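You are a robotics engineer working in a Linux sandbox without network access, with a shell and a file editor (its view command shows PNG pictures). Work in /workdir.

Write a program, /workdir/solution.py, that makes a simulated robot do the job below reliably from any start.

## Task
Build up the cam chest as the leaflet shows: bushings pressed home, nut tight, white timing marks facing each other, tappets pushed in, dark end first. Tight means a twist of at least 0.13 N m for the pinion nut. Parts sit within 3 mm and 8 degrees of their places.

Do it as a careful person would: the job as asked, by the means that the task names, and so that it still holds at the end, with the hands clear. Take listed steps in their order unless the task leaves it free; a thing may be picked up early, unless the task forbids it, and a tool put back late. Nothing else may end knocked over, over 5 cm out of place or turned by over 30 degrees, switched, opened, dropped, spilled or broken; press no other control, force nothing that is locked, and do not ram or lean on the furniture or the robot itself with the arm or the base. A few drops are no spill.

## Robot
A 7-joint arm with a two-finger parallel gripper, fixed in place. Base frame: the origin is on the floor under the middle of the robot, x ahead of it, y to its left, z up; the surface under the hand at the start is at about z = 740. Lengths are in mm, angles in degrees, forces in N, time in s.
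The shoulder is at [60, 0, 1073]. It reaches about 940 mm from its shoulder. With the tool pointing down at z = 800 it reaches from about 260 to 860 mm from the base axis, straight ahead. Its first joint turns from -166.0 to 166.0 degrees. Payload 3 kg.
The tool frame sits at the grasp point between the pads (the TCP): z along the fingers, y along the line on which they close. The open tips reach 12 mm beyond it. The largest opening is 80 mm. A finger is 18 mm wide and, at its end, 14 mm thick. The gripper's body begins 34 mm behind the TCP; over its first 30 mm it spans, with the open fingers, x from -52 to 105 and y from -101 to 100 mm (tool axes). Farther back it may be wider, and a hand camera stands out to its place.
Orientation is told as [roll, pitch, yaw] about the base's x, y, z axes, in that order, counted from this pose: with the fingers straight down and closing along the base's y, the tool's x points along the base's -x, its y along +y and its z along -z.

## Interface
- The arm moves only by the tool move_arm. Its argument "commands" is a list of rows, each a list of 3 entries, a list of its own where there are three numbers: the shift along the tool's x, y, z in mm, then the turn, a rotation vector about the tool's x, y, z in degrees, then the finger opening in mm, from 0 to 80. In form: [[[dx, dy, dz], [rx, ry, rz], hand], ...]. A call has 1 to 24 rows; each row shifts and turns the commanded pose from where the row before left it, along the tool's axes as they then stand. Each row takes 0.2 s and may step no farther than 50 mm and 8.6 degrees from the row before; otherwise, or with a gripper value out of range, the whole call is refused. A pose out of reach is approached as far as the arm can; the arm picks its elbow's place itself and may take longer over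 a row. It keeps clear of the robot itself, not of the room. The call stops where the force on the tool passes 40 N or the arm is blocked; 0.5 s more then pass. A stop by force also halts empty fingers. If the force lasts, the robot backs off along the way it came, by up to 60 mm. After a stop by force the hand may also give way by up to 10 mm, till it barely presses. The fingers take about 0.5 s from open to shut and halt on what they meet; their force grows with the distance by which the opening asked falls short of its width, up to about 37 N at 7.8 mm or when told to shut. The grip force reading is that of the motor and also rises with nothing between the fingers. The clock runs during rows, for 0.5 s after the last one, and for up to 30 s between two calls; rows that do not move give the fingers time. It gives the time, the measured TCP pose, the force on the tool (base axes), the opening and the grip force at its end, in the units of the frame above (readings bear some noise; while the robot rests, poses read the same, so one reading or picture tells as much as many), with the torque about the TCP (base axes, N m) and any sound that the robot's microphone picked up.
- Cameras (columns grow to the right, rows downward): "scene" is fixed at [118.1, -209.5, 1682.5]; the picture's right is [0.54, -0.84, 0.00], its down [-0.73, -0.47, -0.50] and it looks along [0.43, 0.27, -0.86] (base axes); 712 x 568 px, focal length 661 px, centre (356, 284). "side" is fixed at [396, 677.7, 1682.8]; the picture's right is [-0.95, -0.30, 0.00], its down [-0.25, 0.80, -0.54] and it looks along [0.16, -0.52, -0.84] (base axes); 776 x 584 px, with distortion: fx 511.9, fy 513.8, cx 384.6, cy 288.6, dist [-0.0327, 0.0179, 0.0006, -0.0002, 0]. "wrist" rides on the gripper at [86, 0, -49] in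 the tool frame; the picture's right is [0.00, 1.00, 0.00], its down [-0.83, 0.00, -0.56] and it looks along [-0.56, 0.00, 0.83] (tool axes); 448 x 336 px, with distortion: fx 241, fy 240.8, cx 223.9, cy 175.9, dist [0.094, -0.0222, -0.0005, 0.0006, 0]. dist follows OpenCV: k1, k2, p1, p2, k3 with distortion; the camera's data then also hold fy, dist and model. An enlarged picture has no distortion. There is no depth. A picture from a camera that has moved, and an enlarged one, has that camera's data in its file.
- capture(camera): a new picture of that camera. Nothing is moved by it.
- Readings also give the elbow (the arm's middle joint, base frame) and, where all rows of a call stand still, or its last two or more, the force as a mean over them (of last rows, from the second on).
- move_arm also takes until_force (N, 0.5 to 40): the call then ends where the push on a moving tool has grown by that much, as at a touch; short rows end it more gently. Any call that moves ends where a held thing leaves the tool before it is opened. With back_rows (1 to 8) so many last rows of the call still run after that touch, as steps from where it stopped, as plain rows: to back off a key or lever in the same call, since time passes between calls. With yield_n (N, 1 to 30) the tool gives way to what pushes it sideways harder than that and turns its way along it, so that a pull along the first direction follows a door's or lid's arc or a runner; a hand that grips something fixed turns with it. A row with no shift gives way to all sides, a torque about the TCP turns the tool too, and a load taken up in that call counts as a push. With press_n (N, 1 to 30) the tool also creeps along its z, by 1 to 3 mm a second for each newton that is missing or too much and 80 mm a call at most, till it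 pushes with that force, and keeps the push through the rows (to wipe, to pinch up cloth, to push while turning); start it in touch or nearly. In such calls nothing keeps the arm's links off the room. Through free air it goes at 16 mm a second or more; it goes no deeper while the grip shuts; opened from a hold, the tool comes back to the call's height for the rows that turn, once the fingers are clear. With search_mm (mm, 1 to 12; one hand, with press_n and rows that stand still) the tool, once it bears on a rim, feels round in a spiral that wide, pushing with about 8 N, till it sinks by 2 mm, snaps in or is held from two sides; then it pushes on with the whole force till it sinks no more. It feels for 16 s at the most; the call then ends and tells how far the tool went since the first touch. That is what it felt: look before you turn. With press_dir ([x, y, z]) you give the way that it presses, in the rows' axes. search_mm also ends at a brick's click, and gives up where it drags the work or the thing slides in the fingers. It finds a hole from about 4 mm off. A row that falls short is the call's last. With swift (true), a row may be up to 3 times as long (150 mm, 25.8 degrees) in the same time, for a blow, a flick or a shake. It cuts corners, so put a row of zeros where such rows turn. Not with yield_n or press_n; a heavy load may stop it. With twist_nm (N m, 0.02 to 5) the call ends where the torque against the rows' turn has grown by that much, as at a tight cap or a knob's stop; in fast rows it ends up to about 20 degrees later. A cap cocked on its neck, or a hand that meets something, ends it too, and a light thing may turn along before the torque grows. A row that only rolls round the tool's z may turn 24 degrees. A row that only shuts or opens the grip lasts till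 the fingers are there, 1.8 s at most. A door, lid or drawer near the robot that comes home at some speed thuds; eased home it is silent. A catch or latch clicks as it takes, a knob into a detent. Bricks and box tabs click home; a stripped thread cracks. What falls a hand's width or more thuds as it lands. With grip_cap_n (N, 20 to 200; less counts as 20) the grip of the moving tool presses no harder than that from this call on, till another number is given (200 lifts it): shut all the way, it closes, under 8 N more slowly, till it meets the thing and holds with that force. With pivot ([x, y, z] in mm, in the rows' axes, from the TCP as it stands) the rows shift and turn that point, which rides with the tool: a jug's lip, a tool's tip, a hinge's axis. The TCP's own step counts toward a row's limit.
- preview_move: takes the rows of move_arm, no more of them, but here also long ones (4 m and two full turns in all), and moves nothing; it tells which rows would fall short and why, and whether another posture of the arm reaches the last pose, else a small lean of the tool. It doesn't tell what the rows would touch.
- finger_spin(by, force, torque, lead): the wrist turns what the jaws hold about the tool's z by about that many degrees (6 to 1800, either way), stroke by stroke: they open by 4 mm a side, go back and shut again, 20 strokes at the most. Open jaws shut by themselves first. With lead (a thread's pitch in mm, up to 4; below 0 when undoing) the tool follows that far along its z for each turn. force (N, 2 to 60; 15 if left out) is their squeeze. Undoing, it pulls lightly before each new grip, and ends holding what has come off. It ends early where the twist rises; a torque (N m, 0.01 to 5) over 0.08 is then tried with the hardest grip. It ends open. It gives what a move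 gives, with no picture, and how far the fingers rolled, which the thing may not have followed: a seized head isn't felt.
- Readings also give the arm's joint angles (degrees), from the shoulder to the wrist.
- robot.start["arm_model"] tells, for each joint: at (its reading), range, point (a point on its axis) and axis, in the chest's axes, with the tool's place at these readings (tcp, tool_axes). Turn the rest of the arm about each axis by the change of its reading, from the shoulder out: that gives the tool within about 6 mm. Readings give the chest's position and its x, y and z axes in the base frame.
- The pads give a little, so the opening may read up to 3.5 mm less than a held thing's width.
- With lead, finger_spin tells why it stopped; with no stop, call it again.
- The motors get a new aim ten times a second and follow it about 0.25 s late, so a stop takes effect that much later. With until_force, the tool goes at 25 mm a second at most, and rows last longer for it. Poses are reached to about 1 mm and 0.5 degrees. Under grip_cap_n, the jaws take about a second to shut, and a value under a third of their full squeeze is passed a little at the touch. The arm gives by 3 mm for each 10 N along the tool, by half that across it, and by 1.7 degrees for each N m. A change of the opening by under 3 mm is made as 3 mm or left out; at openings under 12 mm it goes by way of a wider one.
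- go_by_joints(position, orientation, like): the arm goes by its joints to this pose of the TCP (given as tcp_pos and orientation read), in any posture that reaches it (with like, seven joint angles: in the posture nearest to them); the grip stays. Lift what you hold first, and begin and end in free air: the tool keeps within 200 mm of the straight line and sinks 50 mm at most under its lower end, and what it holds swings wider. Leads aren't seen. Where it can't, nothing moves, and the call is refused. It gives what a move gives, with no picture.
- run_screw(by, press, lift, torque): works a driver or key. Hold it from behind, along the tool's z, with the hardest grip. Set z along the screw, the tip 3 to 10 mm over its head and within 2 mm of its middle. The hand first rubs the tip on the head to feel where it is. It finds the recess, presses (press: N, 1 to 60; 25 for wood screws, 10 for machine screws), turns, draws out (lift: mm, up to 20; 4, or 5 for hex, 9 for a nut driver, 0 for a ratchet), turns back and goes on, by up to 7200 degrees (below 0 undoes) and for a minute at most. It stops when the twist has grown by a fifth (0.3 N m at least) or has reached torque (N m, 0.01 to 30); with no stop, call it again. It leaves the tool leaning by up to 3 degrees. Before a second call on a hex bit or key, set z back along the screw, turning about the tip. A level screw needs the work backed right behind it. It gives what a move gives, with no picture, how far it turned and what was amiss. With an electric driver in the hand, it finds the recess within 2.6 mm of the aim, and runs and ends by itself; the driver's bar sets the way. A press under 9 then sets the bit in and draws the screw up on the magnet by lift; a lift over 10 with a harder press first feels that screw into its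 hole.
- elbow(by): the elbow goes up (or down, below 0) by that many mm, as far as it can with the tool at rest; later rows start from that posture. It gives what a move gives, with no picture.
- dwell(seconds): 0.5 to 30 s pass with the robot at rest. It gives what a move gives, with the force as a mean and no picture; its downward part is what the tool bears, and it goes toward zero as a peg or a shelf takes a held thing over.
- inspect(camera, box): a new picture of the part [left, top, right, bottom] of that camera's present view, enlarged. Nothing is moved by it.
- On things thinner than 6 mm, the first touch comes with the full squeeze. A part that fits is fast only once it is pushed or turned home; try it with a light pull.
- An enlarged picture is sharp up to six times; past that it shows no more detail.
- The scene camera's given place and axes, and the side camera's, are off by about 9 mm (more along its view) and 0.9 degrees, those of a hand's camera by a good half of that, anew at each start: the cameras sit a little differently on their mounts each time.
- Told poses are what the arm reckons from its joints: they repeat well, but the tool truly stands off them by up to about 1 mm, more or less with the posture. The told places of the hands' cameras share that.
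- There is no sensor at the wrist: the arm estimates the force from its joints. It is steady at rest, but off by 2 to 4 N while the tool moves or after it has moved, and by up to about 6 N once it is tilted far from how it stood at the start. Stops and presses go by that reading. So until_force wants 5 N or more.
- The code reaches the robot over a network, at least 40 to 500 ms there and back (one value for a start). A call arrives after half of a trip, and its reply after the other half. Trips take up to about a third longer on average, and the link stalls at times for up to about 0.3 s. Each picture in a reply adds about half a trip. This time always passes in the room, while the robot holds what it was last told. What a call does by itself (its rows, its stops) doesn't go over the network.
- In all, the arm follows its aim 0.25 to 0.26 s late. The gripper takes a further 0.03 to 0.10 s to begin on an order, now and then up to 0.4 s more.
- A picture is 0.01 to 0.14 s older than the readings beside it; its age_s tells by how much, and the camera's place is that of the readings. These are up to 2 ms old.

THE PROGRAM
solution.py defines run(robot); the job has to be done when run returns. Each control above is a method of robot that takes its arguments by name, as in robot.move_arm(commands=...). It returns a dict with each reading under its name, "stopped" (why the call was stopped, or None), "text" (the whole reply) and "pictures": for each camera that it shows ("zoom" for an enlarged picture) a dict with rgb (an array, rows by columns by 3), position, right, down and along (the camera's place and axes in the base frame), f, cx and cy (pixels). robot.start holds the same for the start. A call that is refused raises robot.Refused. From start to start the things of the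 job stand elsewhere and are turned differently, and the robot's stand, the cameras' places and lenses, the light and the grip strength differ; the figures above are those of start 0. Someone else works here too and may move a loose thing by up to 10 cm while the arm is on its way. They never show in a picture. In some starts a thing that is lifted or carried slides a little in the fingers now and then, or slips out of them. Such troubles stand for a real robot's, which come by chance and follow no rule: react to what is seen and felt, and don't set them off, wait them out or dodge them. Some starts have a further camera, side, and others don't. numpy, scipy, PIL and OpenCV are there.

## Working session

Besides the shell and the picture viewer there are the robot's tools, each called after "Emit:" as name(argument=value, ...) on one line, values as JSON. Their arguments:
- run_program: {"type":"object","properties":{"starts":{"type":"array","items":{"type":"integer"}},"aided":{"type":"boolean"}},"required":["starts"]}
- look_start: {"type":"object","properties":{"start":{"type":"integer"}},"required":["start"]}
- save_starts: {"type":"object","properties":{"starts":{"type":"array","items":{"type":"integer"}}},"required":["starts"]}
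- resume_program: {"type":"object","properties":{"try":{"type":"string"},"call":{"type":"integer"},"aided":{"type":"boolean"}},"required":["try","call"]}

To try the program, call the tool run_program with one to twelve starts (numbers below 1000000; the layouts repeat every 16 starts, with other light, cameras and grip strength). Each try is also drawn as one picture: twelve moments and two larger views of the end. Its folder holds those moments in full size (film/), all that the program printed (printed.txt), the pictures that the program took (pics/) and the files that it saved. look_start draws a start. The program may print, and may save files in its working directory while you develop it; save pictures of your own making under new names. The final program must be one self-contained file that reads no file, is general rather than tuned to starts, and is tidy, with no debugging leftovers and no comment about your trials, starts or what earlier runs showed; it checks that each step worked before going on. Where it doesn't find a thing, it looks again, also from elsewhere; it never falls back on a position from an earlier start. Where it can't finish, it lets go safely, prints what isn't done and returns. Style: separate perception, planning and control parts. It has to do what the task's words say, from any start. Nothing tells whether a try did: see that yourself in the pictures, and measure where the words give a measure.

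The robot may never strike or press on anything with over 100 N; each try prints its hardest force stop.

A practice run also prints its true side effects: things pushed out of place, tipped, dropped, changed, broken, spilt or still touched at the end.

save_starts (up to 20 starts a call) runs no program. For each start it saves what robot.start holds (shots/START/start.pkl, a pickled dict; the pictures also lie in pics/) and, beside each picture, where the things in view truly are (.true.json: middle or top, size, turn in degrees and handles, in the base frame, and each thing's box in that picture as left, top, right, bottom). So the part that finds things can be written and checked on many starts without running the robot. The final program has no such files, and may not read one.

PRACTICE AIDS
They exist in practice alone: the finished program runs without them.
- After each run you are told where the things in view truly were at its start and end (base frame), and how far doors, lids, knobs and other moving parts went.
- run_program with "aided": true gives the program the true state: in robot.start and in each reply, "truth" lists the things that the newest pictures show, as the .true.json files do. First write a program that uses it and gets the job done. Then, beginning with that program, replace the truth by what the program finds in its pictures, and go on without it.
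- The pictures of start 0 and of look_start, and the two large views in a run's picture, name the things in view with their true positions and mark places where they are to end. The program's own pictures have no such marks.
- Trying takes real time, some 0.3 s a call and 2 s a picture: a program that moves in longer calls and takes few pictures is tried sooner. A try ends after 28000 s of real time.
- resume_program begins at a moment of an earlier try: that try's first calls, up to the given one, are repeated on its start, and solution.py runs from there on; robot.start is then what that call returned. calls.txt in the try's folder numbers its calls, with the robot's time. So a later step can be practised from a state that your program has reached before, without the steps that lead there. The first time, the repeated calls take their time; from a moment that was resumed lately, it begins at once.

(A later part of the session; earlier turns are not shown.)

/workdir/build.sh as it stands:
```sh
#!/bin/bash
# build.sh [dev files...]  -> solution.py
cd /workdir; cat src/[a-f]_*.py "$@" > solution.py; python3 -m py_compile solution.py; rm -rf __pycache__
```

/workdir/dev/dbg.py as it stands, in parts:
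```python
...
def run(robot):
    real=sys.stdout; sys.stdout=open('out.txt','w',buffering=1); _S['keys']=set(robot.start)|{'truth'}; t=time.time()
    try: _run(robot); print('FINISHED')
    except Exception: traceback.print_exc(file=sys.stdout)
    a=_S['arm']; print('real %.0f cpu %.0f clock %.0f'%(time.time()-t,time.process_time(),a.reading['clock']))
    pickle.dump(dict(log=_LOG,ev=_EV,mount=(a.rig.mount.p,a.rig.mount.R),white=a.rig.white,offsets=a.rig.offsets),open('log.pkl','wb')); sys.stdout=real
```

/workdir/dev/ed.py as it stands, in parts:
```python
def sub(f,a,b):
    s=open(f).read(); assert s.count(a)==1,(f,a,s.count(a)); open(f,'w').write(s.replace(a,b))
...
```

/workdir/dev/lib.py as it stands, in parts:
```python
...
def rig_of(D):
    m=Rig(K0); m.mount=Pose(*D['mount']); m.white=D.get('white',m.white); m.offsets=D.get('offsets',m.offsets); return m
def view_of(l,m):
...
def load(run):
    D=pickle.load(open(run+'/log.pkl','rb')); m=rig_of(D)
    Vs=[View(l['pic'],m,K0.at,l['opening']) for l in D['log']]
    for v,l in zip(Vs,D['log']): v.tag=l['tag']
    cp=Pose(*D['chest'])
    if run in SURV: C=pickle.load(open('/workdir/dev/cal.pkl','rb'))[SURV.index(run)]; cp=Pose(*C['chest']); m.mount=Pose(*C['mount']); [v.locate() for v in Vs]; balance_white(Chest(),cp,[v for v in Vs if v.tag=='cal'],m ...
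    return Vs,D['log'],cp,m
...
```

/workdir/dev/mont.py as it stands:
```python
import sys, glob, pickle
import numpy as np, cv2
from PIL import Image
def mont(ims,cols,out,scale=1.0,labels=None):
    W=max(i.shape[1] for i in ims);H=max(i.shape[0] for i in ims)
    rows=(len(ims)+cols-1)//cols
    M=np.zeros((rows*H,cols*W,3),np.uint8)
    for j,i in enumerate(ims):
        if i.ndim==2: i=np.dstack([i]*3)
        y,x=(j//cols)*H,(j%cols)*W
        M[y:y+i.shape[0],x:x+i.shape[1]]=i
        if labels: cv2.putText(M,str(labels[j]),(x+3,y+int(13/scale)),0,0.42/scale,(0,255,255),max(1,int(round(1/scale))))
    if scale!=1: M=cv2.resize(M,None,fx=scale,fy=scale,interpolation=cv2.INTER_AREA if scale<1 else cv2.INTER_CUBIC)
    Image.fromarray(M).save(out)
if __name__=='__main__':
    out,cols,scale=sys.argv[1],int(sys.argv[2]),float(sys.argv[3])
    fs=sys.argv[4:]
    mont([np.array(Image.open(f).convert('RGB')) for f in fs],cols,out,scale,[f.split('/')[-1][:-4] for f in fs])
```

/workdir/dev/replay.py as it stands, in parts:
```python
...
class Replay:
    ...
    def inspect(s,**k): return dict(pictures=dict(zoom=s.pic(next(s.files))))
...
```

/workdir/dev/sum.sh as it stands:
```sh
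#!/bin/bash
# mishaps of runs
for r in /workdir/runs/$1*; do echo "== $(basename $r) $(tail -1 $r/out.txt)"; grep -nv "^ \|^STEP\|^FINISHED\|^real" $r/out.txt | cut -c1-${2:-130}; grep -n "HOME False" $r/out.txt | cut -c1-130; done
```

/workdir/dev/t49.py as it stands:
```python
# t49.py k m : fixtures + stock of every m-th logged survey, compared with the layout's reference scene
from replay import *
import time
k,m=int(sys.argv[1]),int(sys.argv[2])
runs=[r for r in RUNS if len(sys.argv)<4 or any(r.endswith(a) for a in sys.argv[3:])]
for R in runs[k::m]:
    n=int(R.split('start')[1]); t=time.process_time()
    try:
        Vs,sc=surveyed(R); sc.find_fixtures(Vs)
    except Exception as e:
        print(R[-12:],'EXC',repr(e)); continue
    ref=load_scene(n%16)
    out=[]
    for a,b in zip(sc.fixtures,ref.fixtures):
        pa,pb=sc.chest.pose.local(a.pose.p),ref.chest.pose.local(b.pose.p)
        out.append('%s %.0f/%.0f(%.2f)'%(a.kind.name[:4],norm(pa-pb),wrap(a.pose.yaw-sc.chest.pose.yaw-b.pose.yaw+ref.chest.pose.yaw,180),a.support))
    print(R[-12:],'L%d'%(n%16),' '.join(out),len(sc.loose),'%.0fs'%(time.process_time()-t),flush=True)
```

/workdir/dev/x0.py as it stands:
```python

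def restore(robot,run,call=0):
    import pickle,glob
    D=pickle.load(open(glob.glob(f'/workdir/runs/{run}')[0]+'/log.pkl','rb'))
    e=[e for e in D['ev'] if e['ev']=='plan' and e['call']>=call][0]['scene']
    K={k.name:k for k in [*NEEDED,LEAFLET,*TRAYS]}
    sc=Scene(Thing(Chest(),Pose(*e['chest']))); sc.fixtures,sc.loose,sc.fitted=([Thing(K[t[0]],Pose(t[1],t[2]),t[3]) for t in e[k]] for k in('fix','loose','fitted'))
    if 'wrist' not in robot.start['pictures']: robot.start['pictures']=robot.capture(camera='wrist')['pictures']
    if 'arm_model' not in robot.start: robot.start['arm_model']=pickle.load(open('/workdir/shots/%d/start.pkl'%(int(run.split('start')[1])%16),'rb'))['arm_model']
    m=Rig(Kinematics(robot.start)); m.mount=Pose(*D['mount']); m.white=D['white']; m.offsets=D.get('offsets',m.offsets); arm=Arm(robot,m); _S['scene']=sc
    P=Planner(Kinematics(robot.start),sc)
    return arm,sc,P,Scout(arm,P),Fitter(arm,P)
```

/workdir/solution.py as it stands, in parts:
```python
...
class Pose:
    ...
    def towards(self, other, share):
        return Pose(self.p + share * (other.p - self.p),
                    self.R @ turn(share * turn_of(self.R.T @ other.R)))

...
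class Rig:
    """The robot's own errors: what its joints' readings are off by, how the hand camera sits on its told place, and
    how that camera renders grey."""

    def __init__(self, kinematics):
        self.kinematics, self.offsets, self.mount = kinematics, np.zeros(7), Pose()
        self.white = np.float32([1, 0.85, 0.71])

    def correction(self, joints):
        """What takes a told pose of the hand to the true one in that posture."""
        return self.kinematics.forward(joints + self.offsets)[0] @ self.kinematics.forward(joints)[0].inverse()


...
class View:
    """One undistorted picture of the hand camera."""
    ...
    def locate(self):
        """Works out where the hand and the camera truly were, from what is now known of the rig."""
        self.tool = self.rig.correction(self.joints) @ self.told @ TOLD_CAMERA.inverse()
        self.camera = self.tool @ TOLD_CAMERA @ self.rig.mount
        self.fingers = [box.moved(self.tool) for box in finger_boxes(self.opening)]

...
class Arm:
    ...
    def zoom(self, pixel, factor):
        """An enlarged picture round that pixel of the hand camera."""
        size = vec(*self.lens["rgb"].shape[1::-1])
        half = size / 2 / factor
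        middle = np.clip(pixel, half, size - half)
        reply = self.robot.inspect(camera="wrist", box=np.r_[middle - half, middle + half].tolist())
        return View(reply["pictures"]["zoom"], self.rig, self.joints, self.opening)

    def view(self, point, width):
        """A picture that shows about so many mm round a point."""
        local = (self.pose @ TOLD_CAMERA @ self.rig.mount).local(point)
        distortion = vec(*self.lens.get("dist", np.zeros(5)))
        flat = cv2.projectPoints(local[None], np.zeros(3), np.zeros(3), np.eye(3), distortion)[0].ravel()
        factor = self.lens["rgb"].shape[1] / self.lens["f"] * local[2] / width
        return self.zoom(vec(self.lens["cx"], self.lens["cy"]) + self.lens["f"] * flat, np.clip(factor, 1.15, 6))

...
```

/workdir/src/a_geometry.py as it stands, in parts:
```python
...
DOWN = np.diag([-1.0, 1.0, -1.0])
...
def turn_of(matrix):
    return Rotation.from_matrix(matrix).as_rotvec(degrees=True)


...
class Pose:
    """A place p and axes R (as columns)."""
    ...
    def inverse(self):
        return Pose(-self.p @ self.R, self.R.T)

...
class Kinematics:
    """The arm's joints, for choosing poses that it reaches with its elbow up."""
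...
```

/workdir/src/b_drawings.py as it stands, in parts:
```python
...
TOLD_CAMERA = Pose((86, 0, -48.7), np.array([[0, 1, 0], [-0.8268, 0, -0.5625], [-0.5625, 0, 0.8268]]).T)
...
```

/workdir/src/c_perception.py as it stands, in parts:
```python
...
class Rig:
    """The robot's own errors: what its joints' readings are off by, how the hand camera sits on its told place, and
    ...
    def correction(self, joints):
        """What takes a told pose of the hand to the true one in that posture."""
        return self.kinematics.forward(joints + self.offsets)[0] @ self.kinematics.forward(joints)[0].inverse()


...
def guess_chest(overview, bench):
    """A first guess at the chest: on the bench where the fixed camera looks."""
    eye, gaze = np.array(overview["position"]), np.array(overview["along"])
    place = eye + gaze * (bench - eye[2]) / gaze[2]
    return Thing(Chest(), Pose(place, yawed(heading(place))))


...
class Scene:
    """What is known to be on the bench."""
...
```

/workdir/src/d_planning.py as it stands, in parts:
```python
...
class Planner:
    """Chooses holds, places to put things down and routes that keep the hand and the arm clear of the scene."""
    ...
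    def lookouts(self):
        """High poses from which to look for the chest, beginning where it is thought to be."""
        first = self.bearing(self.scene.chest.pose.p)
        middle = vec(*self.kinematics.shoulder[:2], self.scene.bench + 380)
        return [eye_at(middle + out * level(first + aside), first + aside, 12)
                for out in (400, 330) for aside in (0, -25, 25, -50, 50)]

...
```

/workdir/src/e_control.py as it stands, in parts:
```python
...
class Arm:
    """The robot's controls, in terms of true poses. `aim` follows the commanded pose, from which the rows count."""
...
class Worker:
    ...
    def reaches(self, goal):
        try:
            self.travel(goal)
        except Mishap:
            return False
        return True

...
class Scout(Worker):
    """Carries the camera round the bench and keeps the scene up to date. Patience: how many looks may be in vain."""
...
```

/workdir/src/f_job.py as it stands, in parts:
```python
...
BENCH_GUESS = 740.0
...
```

```bash
cd /workdir && cat > dev/a.py <<'EOF'
from lib import *
for R in sorted(glob.glob('/workdir/runs/021_*')):
    D=pickle.load(open(R+'/log.pkl','rb')); m=rig_of(D)
    out=[]
    for l in D['log']:
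        T=m.correction(l['q']).inverse()@Pose(l['p'],l['R']); c=T.inverse()@Pose(*l['told'])
        out.append(np.r_[c.p-TOLD_CAMERA.p,turn_of(TOLD_CAMERA.R.T@c.R)])
    out=np.array(out); print(R[-7:],out[:76].mean(0),out[76:].mean(0),out[76:].std(0))
EOF
cd dev && OMP_NUM_THREADS=1 timeout 500 python3 a.py | tr -s ' ' | cut -c1-200; cat ed.py; cat lint.py | head -40; sed -n 1,215p ../src/d*.py
```

```text
start77 [-0.09 0.36 0.03 0.01 -0.05 0.04] [ 0.04 -0.1 0.08 0. -0. 0.01] [0.26 0.28 0.26 0.04 0.04 0.04]
start78 [-0.19 -0.02 0.28 0.02 -0.01 -0.06] [-0.03 0.13 0.11 0.01 0.01 0.02] [0.26 0.27 0.31 0.05 0.04 0.04]
start88 [-0.08 0.16 0.18 0. -0.04 0.03] [-0.04 0.03 0.05 0. -0.03 0.04] [0.24 0.24 0.33 0.04 0.04 0.03]
start89 [-0.26 0.22 0.33 0.01 -0.03 0.02] [ 0.03 -0.06 0.07 0. -0.01 0.02] [0.19 0.21 0.23 0.04 0.04 0.04]
start90 [-0.34 0.16 0.37 -0.01 -0.02 -0.05] [-0. -0.07 0.04 -0. 0.02 -0.03] [0.28 0.24 0.26 0.04 0.05 0.05]
start91 [ 0.18 0.28 -0.44 0.01 -0.07 0.08] [ 0.02 0.03 0.11 0.01 -0.03 0.02] [0.3 0.3 0.25 0.05 0.05 0.04]
start92 [-0.28 0.14 0.47 -0.01 -0.01 -0.07] [-0.03 -0.07 0.02 0.05 0.03 -0.04] [0.24 0.26 0.29 0.07 0.06 0.07]
start93 [ 2.42 -0.08 1.65 0.03 -0.07 0.04] [ 2.49 -0.04 1.8 0.03 -0.09 0.11] [0.22 0.26 0.22 0.06 0.06 0.05]
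start94 [-0.09 0.15 0.04 0.02 -0.01 -0.03] [ 0.05 0.09 0.11 -0.01 0.05 0.02] [0.28 0.29 0.24 0.1 0.07 0.06]
start95 [-0.24 0.11 0.43 -0.03 -0.03 -0.09] [ 0. -0.04 0.12 0. 0.01 -0.04] [0.28 0.3 0.29 0.05 0.04 0.05]
def sub(f,a,b):
    s=open(f).read(); assert s.count(a)==1,(f,a,s.count(a)); open(f,'w').write(s.replace(a,b))
A,B,C,D,E,F=('/workdir/src/'+n for n in('a_geometry.py','b_drawings.py','c_perception.py','d_planning.py','e_control.py','f_job.py'))
import ast,builtins,re,sys
src=open('/workdir/solution.py').read().split('# ---- dev')[0]; t=ast.parse(src)
stored={n.id for n in ast.walk(t) if isinstance(n,ast.Name) and not isinstance(n.ctx,ast.Load)}|{n.name for n in ast.walk(t) if isinstance(n,(ast.FunctionDef,ast.ClassDef,ast.ExceptHandler))}|{n.arg for n in ast.walk(t) if isinstance(n,ast.arg)}|{(a.asname or a.name) for n in ast.walk(t) if isinstance(n,(ast.Import,ast.ImportFrom)) for a in n.names}
loaded={n.id for n in ast.walk(t) if isinstance(n,ast.Name) and isinstance(n.ctx,ast.Load)}
attrs={n.attr for n in ast.walk(t) if isinstance(n,ast.Attribute) and isinstance(n.ctx,ast.Load)}
sattrs={n.attr for n in ast.walk(t) if isinstance(n,ast.Attribute) and not isinstance(n.ctx,ast.Load)}
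print('undefined',loaded-stored-set(dir(builtins))); print('unused',(stored|sattrs)-loaded-attrs-{'_','__init__','__post_init__','__matmul__'})
import numpy as np,cv2,itertools
print('unknown attrs',attrs-stored-sattrs-set(dir(np))-set(dir(cv2))-set(dir(np.ndarray))-set(dir(itertools))-set(dir(list))-set(dir(dict))-set(dir(str)))
print('long',[i+1 for i,l in enumerate(src.split('\n')) if len(l)>135], 'lines',src.count('\n'))


# ======================================================================================
# Planning
# ======================================================================================

@dataclass(frozen=True)
class Grip:
    """How a sort of part is taken: across its axis at some height on it, or else by its two ends.

    Bites: how far the tips may reach past that point, best first. Leans: the angles between hand and axis with which
    it can be fitted. Sides: the headings that it offers, if not all. Slack: the tilt from which it rights itself when
    it is put down. Play: how much wider the jaws open. Skew: how far they are out of square with it till they shut.
    Aside: how far it is off the middle of the pads.
    """

    height: float
    width: float
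    bites: tuple
    leans: tuple = (0,)
    sides: tuple = ()
    slack: float = 0.0
    play: float = 8.0
    endwise: bool = False
    skew: float = 0.0
    aside: float = 0.0

    @property
    def opening(self):
        return self.width + self.play

    @property
    def point(self):
        return self.height * EZ

    def tool_on(self, part, side, lean, bite):
        """The tool's pose for this grip. A leaning hand takes a low part with its lower corner."""
        R = part.pose.R @ yawed(side) @ turn(self.skew * EX) @ turn(lean * (EX if self.endwise else EY)) @ DOWN
        height = (part.pose.R @ self.point)[2] - part.kind.lowest(part.pose.R)
        aside = self.aside or -np.clip(10 * R[2, 0] / height, -1, 1) * (9 - 0.75 * height) * (height < 8)
        return Pose(part.pose @ self.point - R @ (aside, 0, FINGER_TIP - bite), R)

    def makeshift(self, skew, aside):
        """A narrower version of the grip, for getting a part out of a tight spot."""
        return replace(self, skew=skew, aside=aside, play=5 + abs(skew) / 3, bites=(7, 4, 2, 0.5, -0.4))

    def clamped(self, hold):
        """A part's pose in the tool's frame once the pads have centred it and squared it up."""
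        contact, squared = hold @ self.point, unit(hold.axis * ((0, 1, 0) if self.endwise else (1, 0, 1)))
        return hold.turned(swing(hold.axis, squared), contact).shifted(-contact * EY)


GRIPS = {
    BUSHING: [Grip(15.6, 24.8, (9, 6, 4, 2.5, 0.5), slack=26), Grip(10, 19.5, (6, 2), slack=15, endwise=True)],
    WORM: [Grip(23, 25, (6, 4), slack=15), Grip(15.5, 30.5, (6, 2), slack=15, endwise=True)],
    PINION: [Grip(5, 30.5, (3.3, 2, 0.7), sides=tuple(80 + np.arange(22) * 180 / 11), slack=20),
             Grip(5, 9.5, (6, 2), slack=15, endwise=True)],
    NUT: [Grip(5.5, 16.6, (3.7, 2.5, 1), sides=tuple(range(0, 360, 15)), slack=20),
          Grip(5.5, 10.5, (5, 2), slack=15, endwise=True)],
    SHIM: [Grip(1.5, 25.3, (4, 0.5, -0.3), sides=tuple(range(0, 360, 10)), slack=25, play=6.7)],
    TAPPET: [Grip(37.5, 18.5, (9.7, 8, 5.5), leans=(90, -90)), Grip(18, 18.5, (8, 4)), Grip(58, 18.5, (8, 4))],
    **dict.fromkeys(GEARS.values(), [Grip(63, 15.5, (9.5, 7, 5), leans=(0, 20, -20, 30, -30, 40, -40)),
                                     Grip(7, 14, (7, 4)), Grip(45, 56, (9, 5))]),
}
MAKESHIFTS = [(0, 0), (0, 6), (0, -6), (12, 0), (-12, 0), (24, 0), (-24, 0)]


@dataclass
class Move:
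    """Take a part with the tool at some pose and bring it to a target: its place, or a rest with some tilt."""

    part: Thing
    grip: Grip
    tool: Pose
    target: Pose = None
    tilt: float = None

    @property
    def hold(self):
        return self.tool.inverse() @ self.part.pose

    @property
    def bite(self):
        return FINGER_TIP - (self.hold @ self.grip.point)[2]

    @property
    def standoff(self):
        """The pose from which the fingers go in over the part. They stay clear of it on their way down to there."""
        own, fingers = Obstacles(self.part.solids), finger_points(self.grip.opening)
        for back in (28, 36, 44):
            pose = self.tool.shifted(-back * self.tool.axis)
            if all(own.distances(pose.raised(up) @ fingers).min() > 7 for up in (0, 8, 16)):
                break
        return pose

    @property
    def final(self):
        return self.tilt is None


@dataclass
class Drag:
    """Press on a part with the tool at some pose and slide it along a way, given as shifts from its place."""

    part: Thing
    tool: Pose
    way: np.ndarray
    final = False


def first(options):
    """The first option that isn't None, if any."""
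    return next(filter(None, options), None)


def cheapest(options):
    """The possible ones of some (cost, option) pairs, cheapest first."""
    return sorted((option for option in options if option[0] < np.inf), key=lambda option: option[0])


@cache
def finger_points(opening):
    return np.vstack([box.skin(4) for box in finger_boxes(opening)])


PAD_POINTS = Box((-8, 0, -6), (8, 0, FINGER_TIP - 1)).skin(2)
BODY_POINTS = np.vstack([box.skin(spacing) for box, spacing in zip(HAND_BODY, (8, 16, 10, 14, 11))])


def eye_at(eye, yaw, pitch):
    """The tool's pose that puts the hand camera at that place."""
    R = yawed(yaw) @ turn(pitch * EY) @ DOWN
    return Pose(eye - R @ TOLD_CAMERA.p, R)


def looking_at(point, distance, yaw, pitch):
    pose = eye_at(point, yaw, pitch)
    return pose.shifted(-distance * pose.R @ TOLD_CAMERA.axis)


class Planner:
    """Chooses holds, places to put things down and routes that keep the hand and the arm clear of the scene."""

    HOVER, LEEWAYS = 200, (6, 3)

    def __init__(self, kinematics, scene):
        self.kinematics, self.scene = kinematics, scene
        self.tried, self.leeway = [], self.LEEWAYS[0]

    def hover(self, tool, height=HOVER):
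        """That pose lifted to a height over the bench; by default to where a held part clears all that is on it."""
        return tool.raised(max(0, self.scene.bench + height - tool.p[2]))

    def bearing(self, place):
        return heading(place - self.kinematics.shoulder)

    def lookouts(self):
        """High poses from which to look for the chest, beginning where it is thought to be."""
        first = self.bearing(self.scene.chest.pose.p)
        middle = vec(*self.kinematics.shoulder[:2], self.scene.bench + 380)
        return [eye_at(middle + out * level(first + aside), first + aside, 12)
                for out in (400, 330) for aside in (0, -25, 25, -50, 50)]

    def chest_stations(self):
        chest = self.scene.chest.pose
        return [looking_at(chest @ vec(10, 0, 60), distance, chest.yaw + yaw, pitch)
                for yaw, pitch, distance in ((0, 30, 300), (-80, 0, 240), (0, 0, 200),
                                             (90, 0, 240), (170, 0, 220), (160, 28, 300))]

    def survey_stations(self):
        """Poses that show the whole bench. For its far half the hand turns so that the camera is outermost."""
        chest, stations = self.scene.chest.pose, []
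        for far, places in ((True, (0, 170, 320, 460)), (False, (490, 340, 170, 0, -170, -340, -490)),
                            (True, (-460, -320, -170))):
            for eye in chest @ [(90 if far else -130, y, 340) for y in places]:
                bearing = self.bearing(eye)
                eye -= level(bearing) * max(0, norm((eye - self.kinematics.shoulder)[:2]) - (800 if far else 560))
                stations.append(eye_at(eye, bearing + 180, 30) if far else eye_at(eye, (bearing + chest.yaw) / 2, 24))
        return stations

    def nooks(self):
        """Places in the chest and on the trays where a lost part is easily overlooked."""
        return ([self.scene.chest.pose @ vec(20, y, 60) for y in (0, -90, 90)],
                [tray.pose @ vec(0, y, 25) for tray in self.scene.fixtures if tray.kind in TRAYS for y in (-50, 50)])

    def stations_round(self, place, distance):
        """Poses with a clear view of a place, each from a side as unlike the earlier ones as can be."""
        obstacles = Obstacles(self.scene.solids())
        screens = [solid for solid in self.scene.screens() if solid.distance(place) > 5]
        stations = [looking_at(place, distance + more, self.bearing(place) + yaw, pitch)
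                    for yaw in range(-90, 200, 30) for pitch, more in ((0, 30), (15, 0), (34, 0), (55, 30))]
        stations = [station for _, station in cheapest((self.cost(pose, 80, obstacles), pose) for pose in stations)
                    if not any(solid.hides(place[None], station @ TOLD_CAMERA.p)[0] for solid in screens)]
        sights = []

        def novelty(pose):
            return min([45] + [angle_between(pose.R @ TOLD_CAMERA.axis, sight) for sight in sights])

        while stations:
            station = max(stations, key=novelty)
            stations.remove(station)
            sights.append(station.R @ TOLD_CAMERA.axis)
            yield station

    def arm_gap(self, joints, obstacles):
        """The least room round the hand's neck, the wrist and the forearm."""
        tool, points, _ = self.kinematics.forward(joints)
        balls = np.vstack([tool @ np.outer((-130, -170, -215), EZ), np.linspace(points[4], points[3], 5)])
        room = np.minimum(obstacles.distances(balls).min(0), balls[:, 2] - self.scene.bench)
        return (room - (50, 52, 65, 95, 90, 80, 80, 90)).min()

    def can_rise(self, tool, above):
        """Whether the overhanging leaflet leaves room to go straight up from a pose to the posture above it."""
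        if not self.scene.cards():
            return True
```

```bash
cd /workdir && cat > dev/x_keys.py <<'EOF'


def run(robot):
    np.set_printoptions(suppress=True, precision=2)
    kinematics, scene = Kinematics(robot.start), Scene(guess_chest(robot.start["pictures"]["scene"], BENCH_GUESS))
    arm, planner = Arm(robot, Rig(kinematics)), Planner(kinematics, scene)
    scout = Scout(arm, planner)
    def diff(s, p):
        T = Pose(s['tcp_pos'], Rotation.from_euler('xyz', s['orientation'], degrees=True).as_matrix() @ DOWN)
        c = T.inverse() @ Pose(p['position'], np.array([p['right'], p['down'], p['along']]).T)
        return np.r_[c.p - (86, 0, -48.7)]
    print(diff(robot.start, robot.start['pictures']['wrist']))
    for st in planner.lookouts()[:4]:
        scout.reaches(st)
        for i in range(3):
            r = robot.inspect(camera="wrist", box=[0, 0, 200, 150])
            print(diff(arm.reading, r['pictures']['zoom']), diff(r, r['pictures']['zoom']) if 'tcp_pos' in r else None)
    print([k for k in r], r['text'][:300])
EOF
./build.sh dev/x_keys.py
```

```text
(no output)
```

Emit:
run_program(starts=[106], aided=true)

```text
start 106: the program ran to its end; ended at 14 s after 16 calls; force stops 0; side effects: none; picture: runs/023_start106/film.png
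truly, at the start (base frame, mm): red cam gear middle [476.0, 79.0, 776.0], turned 164.0 degrees; yellow cam gear middle [693.0, 139.0, 763.0], turned 121.0 degrees; green cam gear middle [350.0, 120.0, 776.0], turned 98.0 degrees; blue cam gear middle [594.0, 440.0, 776.0], turned 40.0 degrees; oil pump worm middle [398.0, -353.0, 755.0], turned 123.0 degrees; pinion gear middle [787.0, -313.0, 745.0], turned 80.0 degrees; tappet middle [452.0, -129.0, 768.0], turned -78.0 degrees; brass shim middle [595.0, -233.0, 757.0], turned -103.0 degrees; tappet middle [462.0, -174.0, 768.0], turned -78.0 degrees; brass shim middle [585.0, -278.0, 757.0], turned -103.0 degrees; tappet middle [472.0, -219.0, 768.0], turned -78.0 degrees; brass shim middle [575.0, -323.0, 757.0], turned -103.0 degrees; tappet middle [481.0, -264.0, 768.0], turned -78.0 degrees; brass shim middle [565.0, -368.0, 757.0], turned -103.0 degrees; bronze bushing middle [697.0, 241.0, 750.0], turned 126.0 degrees; bronze bushing middle [465.0, 272.0, 750.0], turned 19.0 degrees
truly, at the end (base frame, mm): red cam gear middle [476.0, 79.0, 776.0], turned 164.0 degrees; yellow cam gear middle [693.0, 139.0, 763.0], turned 121.0 degrees; green cam gear middle [350.0, 120.0, 776.0], turned 98.0 degrees; blue cam gear middle [594.0, 440.0, 776.0], turned 40.0 degrees; oil pump worm middle [398.0, -353.0, 755.0], turned 123.0 degrees; pinion gear middle [787.0, -313.0, 745.0], turned 80.0 degrees; tappet middle [452.0, -129.0, 768.0], turned -78.0 degrees; brass shim middle [595.0, -233.0, 757.0], turned -103.0 degrees; tappet middle [462.0, -174.0, 768.0], turned -78.0 degrees; brass shim middle [585.0, -278.0, 757.0], turned -103.0 degrees; tappet middle [472.0, -219.0, 768.0], turned -78.0 degrees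; brass shim middle [575.0, -323.0, 757.0], turned -103.0 degrees; tappet middle [481.0, -264.0, 768.0], turned -78.0 degrees; brass shim middle [565.0, -368.0, 757.0], turned -103.0 degrees; bronze bushing middle [697.0, 241.0, 750.0], turned 126.0 degrees; bronze bushing middle [465.0, 272.0, 750.0], turned 19.0 degrees
[-0.72 -0.05  1.55]
[-0.71 -0.23  1.57] None
[-0.71 -0.23  1.57] None
[-0.69 -0.13  1.48] None
[-0.84 -0.19  1.39] None
[-0.84 -0.19  1.39] None
[-0.88 -0.28  1.38] None
[-0.77 -0.27  1.34] None
[-0.83 -0.18  1.43] None
[-0.83 -0.18  1.43] None
[-0.69 -0.25  1.68] None
[-0.69 -0.25  1.68] None
[-0.69 -0.25  1.68] None
['stopped', 'text', '2.30 times; it has an f, cx and cy of its own', 'truth', 'pictures'] 2.30 times; it has an f, cx and cy of its own
```

```bash
cd /workdir && ./build.sh && cat runs/022*/printed.txt | cut -c1-500
```

```text
cat: 'runs/022*/printed.txt': No such file or directory
```

```bash
cd /workdir && cat > dev/e.py <<'EOF'
from ed import *
import re
sub(C,'''    """The robot's own errors: what its joints' readings are off by, how the hand camera sits on its told place, and
    how that camera renders grey."""

    def __init__(self, kinematics):
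        self.kinematics, self.offsets, self.mount = kinematics, np.zeros(7), Pose()
        self.white = np.float32([1, 0.85, 0.71])
''','''    """What is peculiar to this robot: what its joints' readings are off by, where in the tool's frame the hand camera
    is told to be, how it truly sits on that place, and how it renders grey."""

    def __init__(self, kinematics):
        self.kinematics, self.offsets, self.mount = kinematics, np.zeros(7), Pose()
        self.told_camera, self.tellings = USUAL_CAMERA, 0
        self.white = np.float32([1, 0.85, 0.71])

    def note_camera(self, told):
        """Takes one more telling of the camera's pose in the tool's frame into the mean."""
        self.tellings += 1
        self.told_camera = self.told_camera.towards(told, 1 / self.tellings)
''')
sub(C,'''        self.tool = self.rig.correction(self.joints) @ self.told @ TOLD_CAMERA.inverse()
        self.camera = self.tool @ TOLD_CAMERA @ self.rig.mount
''','''        corrected = self.rig.correction(self.joints) @ self.told
        self.tool, self.camera = corrected @ self.rig.told_camera.inverse(), corrected @ self.rig.mount
''')
sub(E,'''    @property
    def pose(self):
        turned = Rotation.from_euler("xyz", self.reading["orientation"], degrees=True)
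        return self.rig.correction(self.joints) @ Pose(self.reading["tcp_pos"], turned.as_matrix() @ DOWN)
''','''    @property
    def told(self):
        turned = Rotation.from_euler("xyz", self.reading["orientation"], degrees=True)
        return Pose(self.reading["tcp_pos"], turned.as_matrix() @ DOWN)

    @property
    def pose(self):
        return self.rig.correction(self.joints) @ self.told
''')
sub(E,'''        return View(reply["pictures"]["zoom"], self.rig, self.joints, self.opening)
''','''        view = View(reply["pictures"]["zoom"], self.rig, self.joints, self.opening)
        self.rig.note_camera(self.told.inverse() @ view.told)
        return view
''')
sub(E,'''(self.pose @ TOLD_CAMERA @ self.rig.mount)''','''(self.pose @ self.rig.told_camera @ self.rig.mount)''')
for f in (B,D):
    s=open(f).read(); open(f,'w').write(s.replace('TOLD_CAMERA','USUAL_CAMERA'))
EOF
cd dev && python3 e.py && cd .. && ./build.sh && python3 dev/lint.py && awk 'length>120' solution.py; grep -n "TOLD_CAMERA" solution.py dev/dbg.py dev/x0.py dev/lib.py dev/drop.py dev/replay.py; sed -n 215,560p src/d*.py
```

```text
undefined set()
unused {None, 'run'}
unknown attrs {'normal', 'uniform', 'eigvals', 'gaussian_filter1d', 'from_matrix', 'Refused', 'maximum_filter', 'default_rng', 'as_euler', 'as_rotvec', 'inspect', 'from_iterable', 'from_euler', 'as_matrix'}
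long [] lines 2336
            return True
        cards, top = Obstacles(self.scene.cards()), self.hover(tool)
        return (all((cards.gaps(tool.towards(top, share) @ BODY_POINTS) > 8 + 6 * share).all()
                    for share in (1, 0.75, 0.5, 0.25))
                and self.arm_gap(above, cards) > 2)

    def cost(self, tool, opening, obstacles):
        """How awkward a pose of the hand is: infinite where it would touch something or is out of reach."""
        if tool.axis[2] > -0.4 or self.kinematics.is_too_far(tool):
            return np.inf
        fingers, body = tool @ finger_points(opening), tool @ BODY_POINTS
        if fingers[:, 2].min() < self.scene.bench + 0.7 or body[:, 2].min() < self.scene.bench + 6:
            return np.inf
        finger_gaps = obstacles.gaps(fingers) - 1
        if (finger_gaps < 0).any() or ((body_gaps := obstacles.gaps(body) - self.leeway) < 0).any():
            return np.inf
        above = self.kinematics.solve(self.hover(tool))
        joints = self.kinematics.solve(tool, above)
        margin = min(self.kinematics.margin(above), self.kinematics.margin(joints)) - 3
        if margin < 0 or (arm_gap := self.arm_gap(joints, obstacles)) < 0 or not self.can_rise(tool, above):
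            return np.inf
        tight = np.exp(-np.r_[finger_gaps / 3, body_gaps / 8, arm_gap / 20, margin / 10]).sum()
        return tight + angle_between(tool.axis, -EZ) / 30

    def repeat_cost(self, tool):
        """What counts against a pose with which a part has been tried before."""
        repeats = sum(norm(tool.p - tried.p) < 8 and norm(turn_of(tool.R.T @ tried.R)) < 14 for tried in self.tried)
        return 2 * repeats if repeats < 2 else np.inf

    def pick_cost(self, move, obstacles):
        """Like `cost`, but the way in and the shutting fingers have to be clear too."""
        grip, tool = move.grip, move.tool
        cost = self.cost(tool, grip.opening, obstacles)
        if cost == np.inf or (obstacles.gaps(tool @ finger_points(grip.width)) < 0.2).any():
            return np.inf
        own, hand = Obstacles(move.part.solids), tool @ np.vstack([finger_points(grip.opening), BODY_POINTS])
        if any(own.distances(hand - back * tool.axis).min() < 1.2 for back in (0, 6, 14)):
            return np.inf
        if any(own.distances(tool @ (PAD_POINTS + side * grip.width * EY)).min() > 0.8 for side in (0.5, -0.5)):
            return np.inf
        return cost + 0.2 * self.cost(move.standoff, grip.opening, obstacles) + self.repeat_cost(tool)

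    def picks(self, part, grip, leans, obstacles, every_side=False):
        """The costs and ways to pick a part up with these leans, best first."""
        found = []
        for lean in leans:
            sides = [side for side in grip.sides or heading(part.pose.R[2]) + np.arange(0, 360, 10)
                     if grip.tool_on(part, side, lean, 0).axis[2] < -0.4]
            for rank, bite in enumerate(grip.bites):
                moves = [Move(part, grip, grip.tool_on(part, side, lean, bite)) for side in sides]
                extra = 1.5 * rank + abs(lean) / 60
                options = cheapest((self.pick_cost(move, obstacles) + extra, move) for move in moves)
                found += options if every_side else options[:1]
        return cheapest(found)

    def best_goal(self, step, hold, grip, obstacles, shortfalls=(0,)):
        """The best goal of a step for a part in this hold, as little short of it as need be, or None."""
        for shortfall in shortfalls:
            goals = [goal.shifted(shortfall * goal.axis) for goal in step.goals]
            costs = (self.cost(goal.shifted(goal.axis) @ hold.inverse(), grip.opening, obstacles) for goal in goals)
            if options := cheapest(zip(costs, goals)):
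                return options[0][1]
        return None

    def free_spots(self, obstacles, count=3):
        """Roomy places that are easy to reach, away from the bench's edges."""
        grid = np.array(list(itertools.product(range(-190, 151, 20), range(-330, 431, 20), [0])))
        spots = self.scene.chest.pose @ grid
        inland = np.minimum(grid[:, :2] - Scene.LOW, Scene.HIGH - grid[:, :2]).min(1)
        reach = norm((spots - self.kinematics.shoulder)[:, :2])
        room = obstacles.distances(spots + 10 * EZ).min(0)
        worth = room.clip(0, 100) + 0.5 * inland.clip(0, 170) - 0.3 * (np.abs(reach - 520) - 90).clip(0)
        found = []
        for _ in range(count):
            found.append(spots[worth.argmax()])
            worth[norm(spots - found[-1]) < 90] = -np.inf
        return found

    def put_downs(self, move, tilt, spots, obstacles):
        """The costs and ways to end a move on one of the spots, so that the part settles with that tilt."""
        kind, grip, hold = move.part.kind, move.grip, move.hold
        pitches = sorted(range(-60, 61), key=abs)
        misses = [abs(angle_between(turn(pitch * EY) @ DOWN @ hold.axis, EZ) - tilt) for pitch in pitches]
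        options = {first((pitch, miss) for pitch, miss in zip(pitches, misses) if miss <= 0.6 + share * grip.slack)
                   for share in (0, 0.4, 0.7, 1)} - {None}
        found = []
        for (pitch, miss), spot, yaw in itertools.product(options, spots, range(0, 360, 30)):
            R = yawed(yaw) @ turn(pitch * EY) @ DOWN @ hold.R
            target = Pose(spot - R @ kind.middle * (1, 1, 0) + (0.5 - kind.lowest(R)) * EZ, R)
            cost = self.cost(target @ hold.inverse(), grip.opening, obstacles) + miss / 12
            found.append((cost, replace(move, target=target, tilt=tilt)))
        return cheapest(found)

    def resting_place(self, move):
        """Where a part that can't be fitted after all is put: on a free spot, or else back where it was."""
        obstacles = Obstacles(self.scene.solids())
        spots = self.free_spots(obstacles)
        shifts = (shift for tilt in move.part.kind.tilts for _, shift in self.put_downs(move, tilt, spots, obstacles))
        return next((shift.target for shift in shifts), move.part.pose.raised(0.5))

    def upright(self, place, opening, tool):
        """A clear pose at a place with the fingers straight down, turned as much like the tool as can be."""
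        obstacles = Obstacles(self.scene.solids())
        yaws = sorted(range(-180, 180, 20), key=abs)
        poses = [Pose(place, yawed(yaw) @ swing(tool.axis, -EZ) @ tool.R) for yaw in yaws]
        return next((pose for pose in poses if self.cost(pose, opening, obstacles) < np.inf), poses[0])

    def fitting(self, part, step, obstacles):
        """A move that takes a part straight to its place in a step, or None."""
        grip = GRIPS[part.kind][0]
        for lean in grip.leans if step else ():
            for _, move in self.picks(part.ways_round()[0], grip, [lean], obstacles, every_side=len(step.spins) == 1):
                if goal := self.best_goal(step, move.hold, grip, obstacles):
                    return replace(move, target=goal)
        return None

    def way_out(self, part, obstacles):
        """The shortest way on which a part can slide to where it can be gripped, as shifts from its place, or None."""
        kind, skin = part.kind, np.vstack([solid.skin(4) for solid in part.solids])
        tilt = min((*kind.rests, 180), key=lambda rest: abs(rest - angle_between(part.pose.axis, EZ)))
        lying, core = settled(kind, part.pose.raised(0.5), tilt), skin + 0.08 * (part.middle - skin) + 1.5 * EZ
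        core = np.vstack([part.middle + EZ, core[obstacles.distances(core).min(0) > 2]])
        ways, seen = [[(0, 0, 0)]], {(0, 0, 0)}
        for way in ways:
            (x, y, _), slid = way[-1], Thing(kind, lying.shifted(way[-1]))
            if (len(way) > 3 and (x + y) % 8 == 0 and obstacles.gaps(slid.pose @ part.pose.local(skin) + EZ, 1).all()
                    and self.picks(slid, GRIPS[kind][0], vec(0, 30, -30) - tilt, obstacles)):
                return np.array([*way[:-2:2], way[-1]], float)
            for shift in itertools.product((x, x - 4, x + 4), (y, y - 4, y + 4), [0]):
                if shift not in seen and len(way) < 40 and obstacles.gaps(core + shift, 1).all():
                    ways.append([*way, shift])
                seen.add(shift)
        return None

    def dragging(self, part, obstacles):
        """A move that slides a part as far along its way out as the hand can follow, or None.

        The hand's tilt, its yaw and the spot on which its lowest corner bears are drawn by lot and then improved.
        """
        way, lot = self.way_out(part, obstacles), np.random.default_rng(0)
        if way is None:
            return None
        top = vec(*part.middle[:2], part.pose.p[2] - part.kind.lowest(-part.pose.R))

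        def rated(choice):
            R = turn(55 * vec(*choice[:2], 0)) @ yawed(180 * choice[2]) @ DOWN
            tips, aside = finger_points(0) @ R.T, vec(*choice[3:], 0) / max(1, norm(choice[3:]))
            tool = Pose(top + part.kind.face[0] * aside - tips[tips[:, 2].argmin()], R)
            costs = (self.cost(tool.shifted(shift), 0, obstacles) for shift in way)
            costs = list(itertools.takewhile(np.isfinite, costs))
            cost = max(costs, default=np.inf) + 4 * norm(aside) + self.repeat_cost(tool) - 30 * len(costs) / len(way)
            return cost, choice, Drag(part, tool, way[:len(costs)])

        drawn = (option for option in map(rated, lot.uniform(-1, 1, (15000, 5))) if option[0] < np.inf)
        options = cheapest(itertools.islice(drawn, 20))
        for count in range(300 if options else 0):
            _, choice, _ = options[count % min(4, len(options))]
            options = cheapest([*options, rated(choice + lot.normal(0, (0.07, 0.07, 0.03, 0.2, 0.2)))])
        return next((drag for _, _, drag in options if len(drag.way) > 1), None)

    def shifts(self, part, grip, tilts, obstacles):
        """Moves that take a part with that grip and put it on a free spot with one of these tilts, best first."""
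        leans = (90, -90) if grip.endwise else range(-180, 180, 15 if grip.skew else 5)
        spots = self.free_spots(obstacles)
        picks = cheapest(pick for way in part.ways_round() for pick in self.picks(way, grip, leans, obstacles))
        for tilt in tilts:
            options = ([(cost + more, shift) for more, shift in self.put_downs(move, tilt, spots, obstacles)]
                       for cost, move in picks)
            yield from (move for _, move in cheapest(sum(itertools.islice(filter(None, options), 5), [])))

    def fetching(self, part, makeshifts, obstacles):
        """A move that brings a part to a free spot anyhow, or None."""
        grips = (grip.makeshift(skew, aside) for skew, aside in makeshifts for grip in GRIPS[part.kind])
        tilts = (angle_between(part.pose.axis, EZ), *part.kind.rests)
        return first(move for grip in grips for move in self.shifts(part, grip, tilts, obstacles))

    def staging(self, part, step, obstacles):
        """A move that puts a part on a free spot, so that it is nearer to being fitted in a step, or None."""
        kind, grips = part.kind, GRIPS[part.kind]

        def standing_up(thing):
            return first(self.shifts(thing, grips[0], kind.rests[:1], obstacles))

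        def laying_down(thing):
            moves = (itertools.islice(self.shifts(thing, grip, kind.rests[-1:], obstacles), 8) for grip in grips)
            for move in itertools.chain.from_iterable(moves):
                laid = Thing(kind, settled(kind, move.target, move.tilt))
                if step and self.fitting(laid, step, obstacles) or standing_up(laid):
                    return move
            return None

        topples = grips[0].slack == 0 and part.pose.axis[2] < 0.9
        ways = (laying_down, standing_up) if topples else (standing_up, laying_down)
        return first(way(part) for way in ways) or self.fetching(part, MAKESHIFTS[:1], obstacles)

    def moves(self, step):
        """Moves for a step, from the plainest to the most awkward, or None for each that is impossible.

        What has fallen into the chest comes first.
        """
        def all_but(*parts):
            return Obstacles(self.scene.solids(but=parts))

        def making_room(count):
            for part in parts:
                near = sorted(self.scene.loose, key=lambda other: norm(other.middle - part.middle))[1:4]
                for others in itertools.combinations(near, count):
                    if norm(others[-1].middle - part.middle) < 170 and self.staging(part, step, all_but(part, *others)):
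                        yield from (self.staging(other, None, all_but(other)) for other in others)

        fallen = list(filter(self.scene.is_in_chest, self.scene.loose))
        yield from (self.staging(part, None, all_but(part)) for part in fallen if part.kind is not step.kind)
        parts = [part for part in fallen if part.kind is step.kind] or self.scene.loose_ones(step.kind)
        parts.sort(key=lambda part: norm(part.middle - self.kinematics.shoulder))
        yield from (self.fitting(part, step, all_but(part)) for part in parts)
        yield from (self.staging(part, step, all_but(part)) for part in parts)
        yield from making_room(1)
        yield from (self.dragging(part, all_but(part)) for part in parts)
        yield from (self.fetching(part, MAKESHIFTS[1:], all_but(part)) for part in parts)
        yield from making_room(2)

    def plan(self, step):
        """The next move for a step, or None. As a last resort the hand passes closer and failed picks are repeated."""
        for leeway in self.LEEWAYS:
            self.leeway = leeway
            if move := first(self.moves(step)):
                return move
            self.tried.clear()
        return None

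    def is_clear(self, start, end, opening, load, obstacles, room=12):
        """Whether the joints can go straight from one posture to another, with that much room round the hand."""
        points = np.vstack([finger_points(opening)[::3], BODY_POINTS[::3], *load])
        way = norm(self.kinematics.forward(end)[0].p - self.kinematics.forward(start)[0].p)
        for joints in np.linspace(end, start, 2 + int(np.abs(end - start).max() / 8 + way / 20))[:-1]:
            hand = self.kinematics.forward(joints)[0] @ points
            if ((obstacles.gaps(hand) < room).any() or hand[:, 2].min() < self.scene.bench + 45 + room
                    or self.arm_gap(joints, obstacles) < 0):
                return False
        return True

    def low_way(self, joints, start, goal, opening, load):
        """The lowest poses by way of which a load can be carried from over a start to over a goal.

        Where the leaflet is in the way, the hand first draws back from it.
        """
        obstacles, kinematics = Obstacles(self.scene.solids()), self.kinematics

        def way(outset, arrival, back):
            top = self.hover(start, outset)
            stops = [top.shifted(-back * self.scene.chest.pose.R[:, 0])] if back else []
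            return [top, *stops, self.hover(goal, arrival)]

        def will_do(poses):
            postures = [kinematics.solve(poses[0], joints), *map(kinematics.solve, poses[1:])]
            return (min(map(kinematics.margin, postures)) > 1
                    and all(self.is_clear(a, b, opening, load, obstacles, 15) for a, b in itertools.pairwise(postures)))

        heights = range(80, self.HOVER, 15)
        for back, arrival in itertools.product((0, 70, 140), heights):
            if will_do(way(arrival, arrival, back)):
                return next(filter(will_do, (way(outset, arrival, back) for outset in heights)))
        return way(self.HOVER, self.HOVER, 0)

    def route(self, joints, goal, opening, load=()):
        """Poses with their postures by way of which the arm gets to a goal, or None."""
        obstacles = Obstacles(self.scene.solids())

        def drawn_in(pose):
            out = (pose.p - self.kinematics.shoulder) * (1, 1, 0)
            place = pose.p - out + unit(out) * np.clip(norm(out), 400, 500)
            return Pose((*place[:2], self.scene.bench + 330), swing(pose.axis, -EZ) @ pose.R)

        here = self.kinematics.forward(joints)[0]
        for stops in ([], [drawn_in(goal)], [drawn_in(here)], [drawn_in(here), drawn_in(goal)],
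                      [here.raised(150), drawn_in(goal)], [drawn_in(here), goal.raised(150)]):
            postures = [joints] + [self.kinematics.solve(pose) for pose in (*stops, goal)]
            if (all(self.kinematics.margin(posture) > 1 for posture in postures[1:])
                    and all(self.is_clear(a, b, opening, load, obstacles) for a, b in itertools.pairwise(postures))):
                return list(zip((*stops, goal), postures[1:]))
        return None


def settled(kind, pose, tilt):
    """Where a part that is let go of just over the bench comes to rest with that tilt."""
    R = swing(pose.axis, yawed(heading(pose.axis)) @ turn(tilt * EY) @ EZ) @ pose.R
    return Pose(pose.p, R).raised(kind.lowest(pose.R) - 0.5 - kind.lowest(R))


@dataclass
class Step:
    """One part to be fitted: its home, how far it slides into it, and how far short of home it is let go of."""

    name: str
    kind: Kind
    home: Pose
    stroke: float
    short: float = 0.0
    spins: tuple = tuple(range(0, 360, 10))

    @property
    def goals(self):
        return [self.home @ Pose(self.short * EZ, yawed(spin)) for spin in self.spins]

    def mouth(self, goal):
        """The pose just outside the part's place from which it slides to a goal."""
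        return goal.shifted((self.stroke - self.short + 3) * goal.axis)

    def is_home(self, part):
        """Whether a part that is lined up with its place is all the way in, and turned rightly if it has marks."""
        return (part is not None and -4 < self.home.local(part.pose.p)[2] < 2.5
                and (not self.kind.marks or norm(turn_of(self.home.R.T @ part.pose.R)) < 7))


def leaflet_steps(chest):
    """The job in the leaflet's order, for a chest at that pose."""
    def over(place, height):
        return chest @ Pose(place + height * EZ)

    seats, shaft = Chest.SEATS, Chest.SHAFT
    guide = Pose((-10.6, 0, Chest.GUIDE_HEIGHT), turn(-90 * EY))
    return [*(Step(f"{name} bushing", BUSHING, over(seat.p, 28.6), 11.4, short=0.8) for name, seat in seats.items()),
            Step("worm", WORM, over(shaft, 40), 55),
            Step("pinion", PINION, over(shaft, 71), 24, spins=(0,)),
            Step("nut", NUT, over(shaft, 81), 14, short=8.5),
            *(Step(gear.name, gear, over(seats[name].p, 31), 17.6, spins=(0,)) for name, gear in GEARS.items()),
            *(Step(f"{name} shim", SHIM, over(seat.p, 81), 22.5, short=5) for name, seat in seats.items()),
            *(Step(f"{name} tappet", TAPPET, chest @ seat @ guide, 50, short=25) for name, seat in seats.items())]


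NUT_LEAD, NUT_TORQUE = 1.25, 0.2
NUDGES = [Pose(aside * level(way), yawed(spin)) for aside, way, spin in (
    (0, 0, 0), (0, 0, 4), (0, 0, -4), (0.8, 0, 0), (0.8, 180, 0), (0.8, 90, 2), (0.8, 270, -2), (0, 0, 8), (0, 0, -8),
    *((1.6, way, 0) for way in range(30, 360, 60)))]
```

```bash
cd /workdir && sed -i 's/offsets=a.rig.offsets)/offsets=a.rig.offsets,told=(a.rig.told_camera.p,a.rig.told_camera.R))/' dev/dbg.py && sed -i "s/m.offsets=D.get('offsets',m.offsets); return m/m.offsets=D.get('offsets',m.offsets); m.told_camera=Pose(*D['told']) if 'told' in D else m.told_camera; return m/" dev/lib.py && ./build.sh dev/dbg.py; cd dev; (OMP_NUM_THREADS=1 nohup timeout 3000 python3 -u t49.py 1 2 > /tmp/f1.txt 2>&1 &) ; sleep 80; cat /tmp/f1.txt
```

```text
/013_start11 L11 leaf 0/-0(0.90) tapp 0/-0(0.56) shim 0/-0(0.76) gear 0/0(0.70) bush 0/-0(0.65) worm 0/-0(0.57) 8 56s
```

Emit:
run_program(starts=[93,96,97,98,99,100,101,102,103,104,105,106], aided=false)

```text
start 93: the simulator could not run this start; take another

start 96: the simulator could not run this start; take another

start 97: the simulator could not run this start; take another

start 98: the simulator could not run this start; take another

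start 99: the simulator could not run this start; take another

start 100: the simulator could not run this start; take another

start 101: the simulator could not run this start; take another

start 102: the simulator could not run this start; take another

start 103: the simulator could not run this start; take another

start 104: the simulator could not run this start; take another

start 105: the simulator could not run this start; take another

start 106: the simulator could not run this start; take another
```

```bash
cd /workdir && ./build.sh && ls -d runs/* | tail -1 && dev/sum.sh 02[4-5] 140; grep -v "leaf [01]/.*tapp [01]/.*shim [01]/.*gear [01]/.*bush [01]/.*worm [01]/.* 8 " /tmp/f1.txt | cut -c1-150; wc -l /tmp/f1.txt
```

```text
runs/024_start99
== 024_start100   cal [ 389.03 -432.21  739.56] yaw -45.04 sup 0.82 [-1.65  2.07  5.07] [ 0.54  0.11 -0.49] [-0.    0.04 -0.01 -0.03 -0.04  0.02 -0.01]
== 024_start101   cal [ 580.31 -129.07  739.47] yaw 0.05 sup 0.85 [-2.41 -1.02  1.68] [ 0.11 -0.25  0.29] [ 0.    0.02  0.05 -0.04  0.07  0.05 -0.  ]
== 024_start102   cal [ 353.48 -466.86  740.32] yaw -45.00 sup 0.84 [-4.58  3.59  3.82] [ 0.34 -0.62 -0.3 ] [-0.   -0.03  0.02  0.01  0.04  0.02  0.  ]
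== 024_start103   cal [579.63  69.84 740.42] yaw -0.02 sup 0.86 [-0.87  2.88 -3.64] [ 0.27 -0.04  0.15] [-0.   -0.06  0.03  0.05  0.    0.03 -0.  ]
== 024_start104   cal [579.63 -29.39 739.85] yaw 0.07 sup 0.85 [-0.58  1.93  8.37] [ 0.16  0.24 -0.32] [-0.    0.04  0.03  0.04 -0.23 -0.03 -0.01]
== 024_start105   cal [ 579.8  -129.76  740.26] yaw 0.04 sup 0.84 [-0.29  6.02 -6.26] [-0.01  0.15  0.15] [ 0.   -0.    0.04  0.   -0.03  0.02  0.  ]
== 024_start106   cal [579.34 -30.2  740.18] yaw -0.01 sup 0.86 [ -4.58  -5.05 -14.21] [ 0.7   0.17 -0.3 ] [-0.    0.   -0.04  0.05  0.06 -0.12  0.  ]
== 024_start93   cal [579.79 -31.   739.46] yaw -0.12 sup 0.84 [ 0.02  9.26 -6.72] [-0.06 -0.13  0.06] [-0.   -0.01  0.01  0.04 -0.07 -0.05 -0.  ]
== 024_start96   cal [579.78  70.39 739.51] yaw 0.02 sup 0.84 [-7.14  3.11  4.44] [ 0.5   0.14 -0.36] [-0.    0.06  0.03 -0.   -0.08 -0.01  0.  ]
== 024_start97   cal [579.48  19.3  739.15] yaw -0.08 sup 0.83 [ 2.56 -3.4  -2.62] [0.15 0.04 0.13] [-0.    0.06 -0.02  0.05  0.02 -0.03 -0.  ]
== 024_start98   cal [579.42  69.95 740.25] yaw 0.05 sup 0.84 [-0.29 -1.27  3.67] [-0.35  0.13  0.31] [-0.   -0.04  0.11  0.04 -0.03 -0.02 -0.  ]
== 024_start99   cal [580.79  20.32 740.48] yaw 0.06 sup 0.82 [ 0.85  9.4  -4.59] [ 0.39  0.6  -0.3 ] [-0.    0.01  0.02 -0.02  0.01  0.   -0.  ]
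3 /tmp/f1.txt
```

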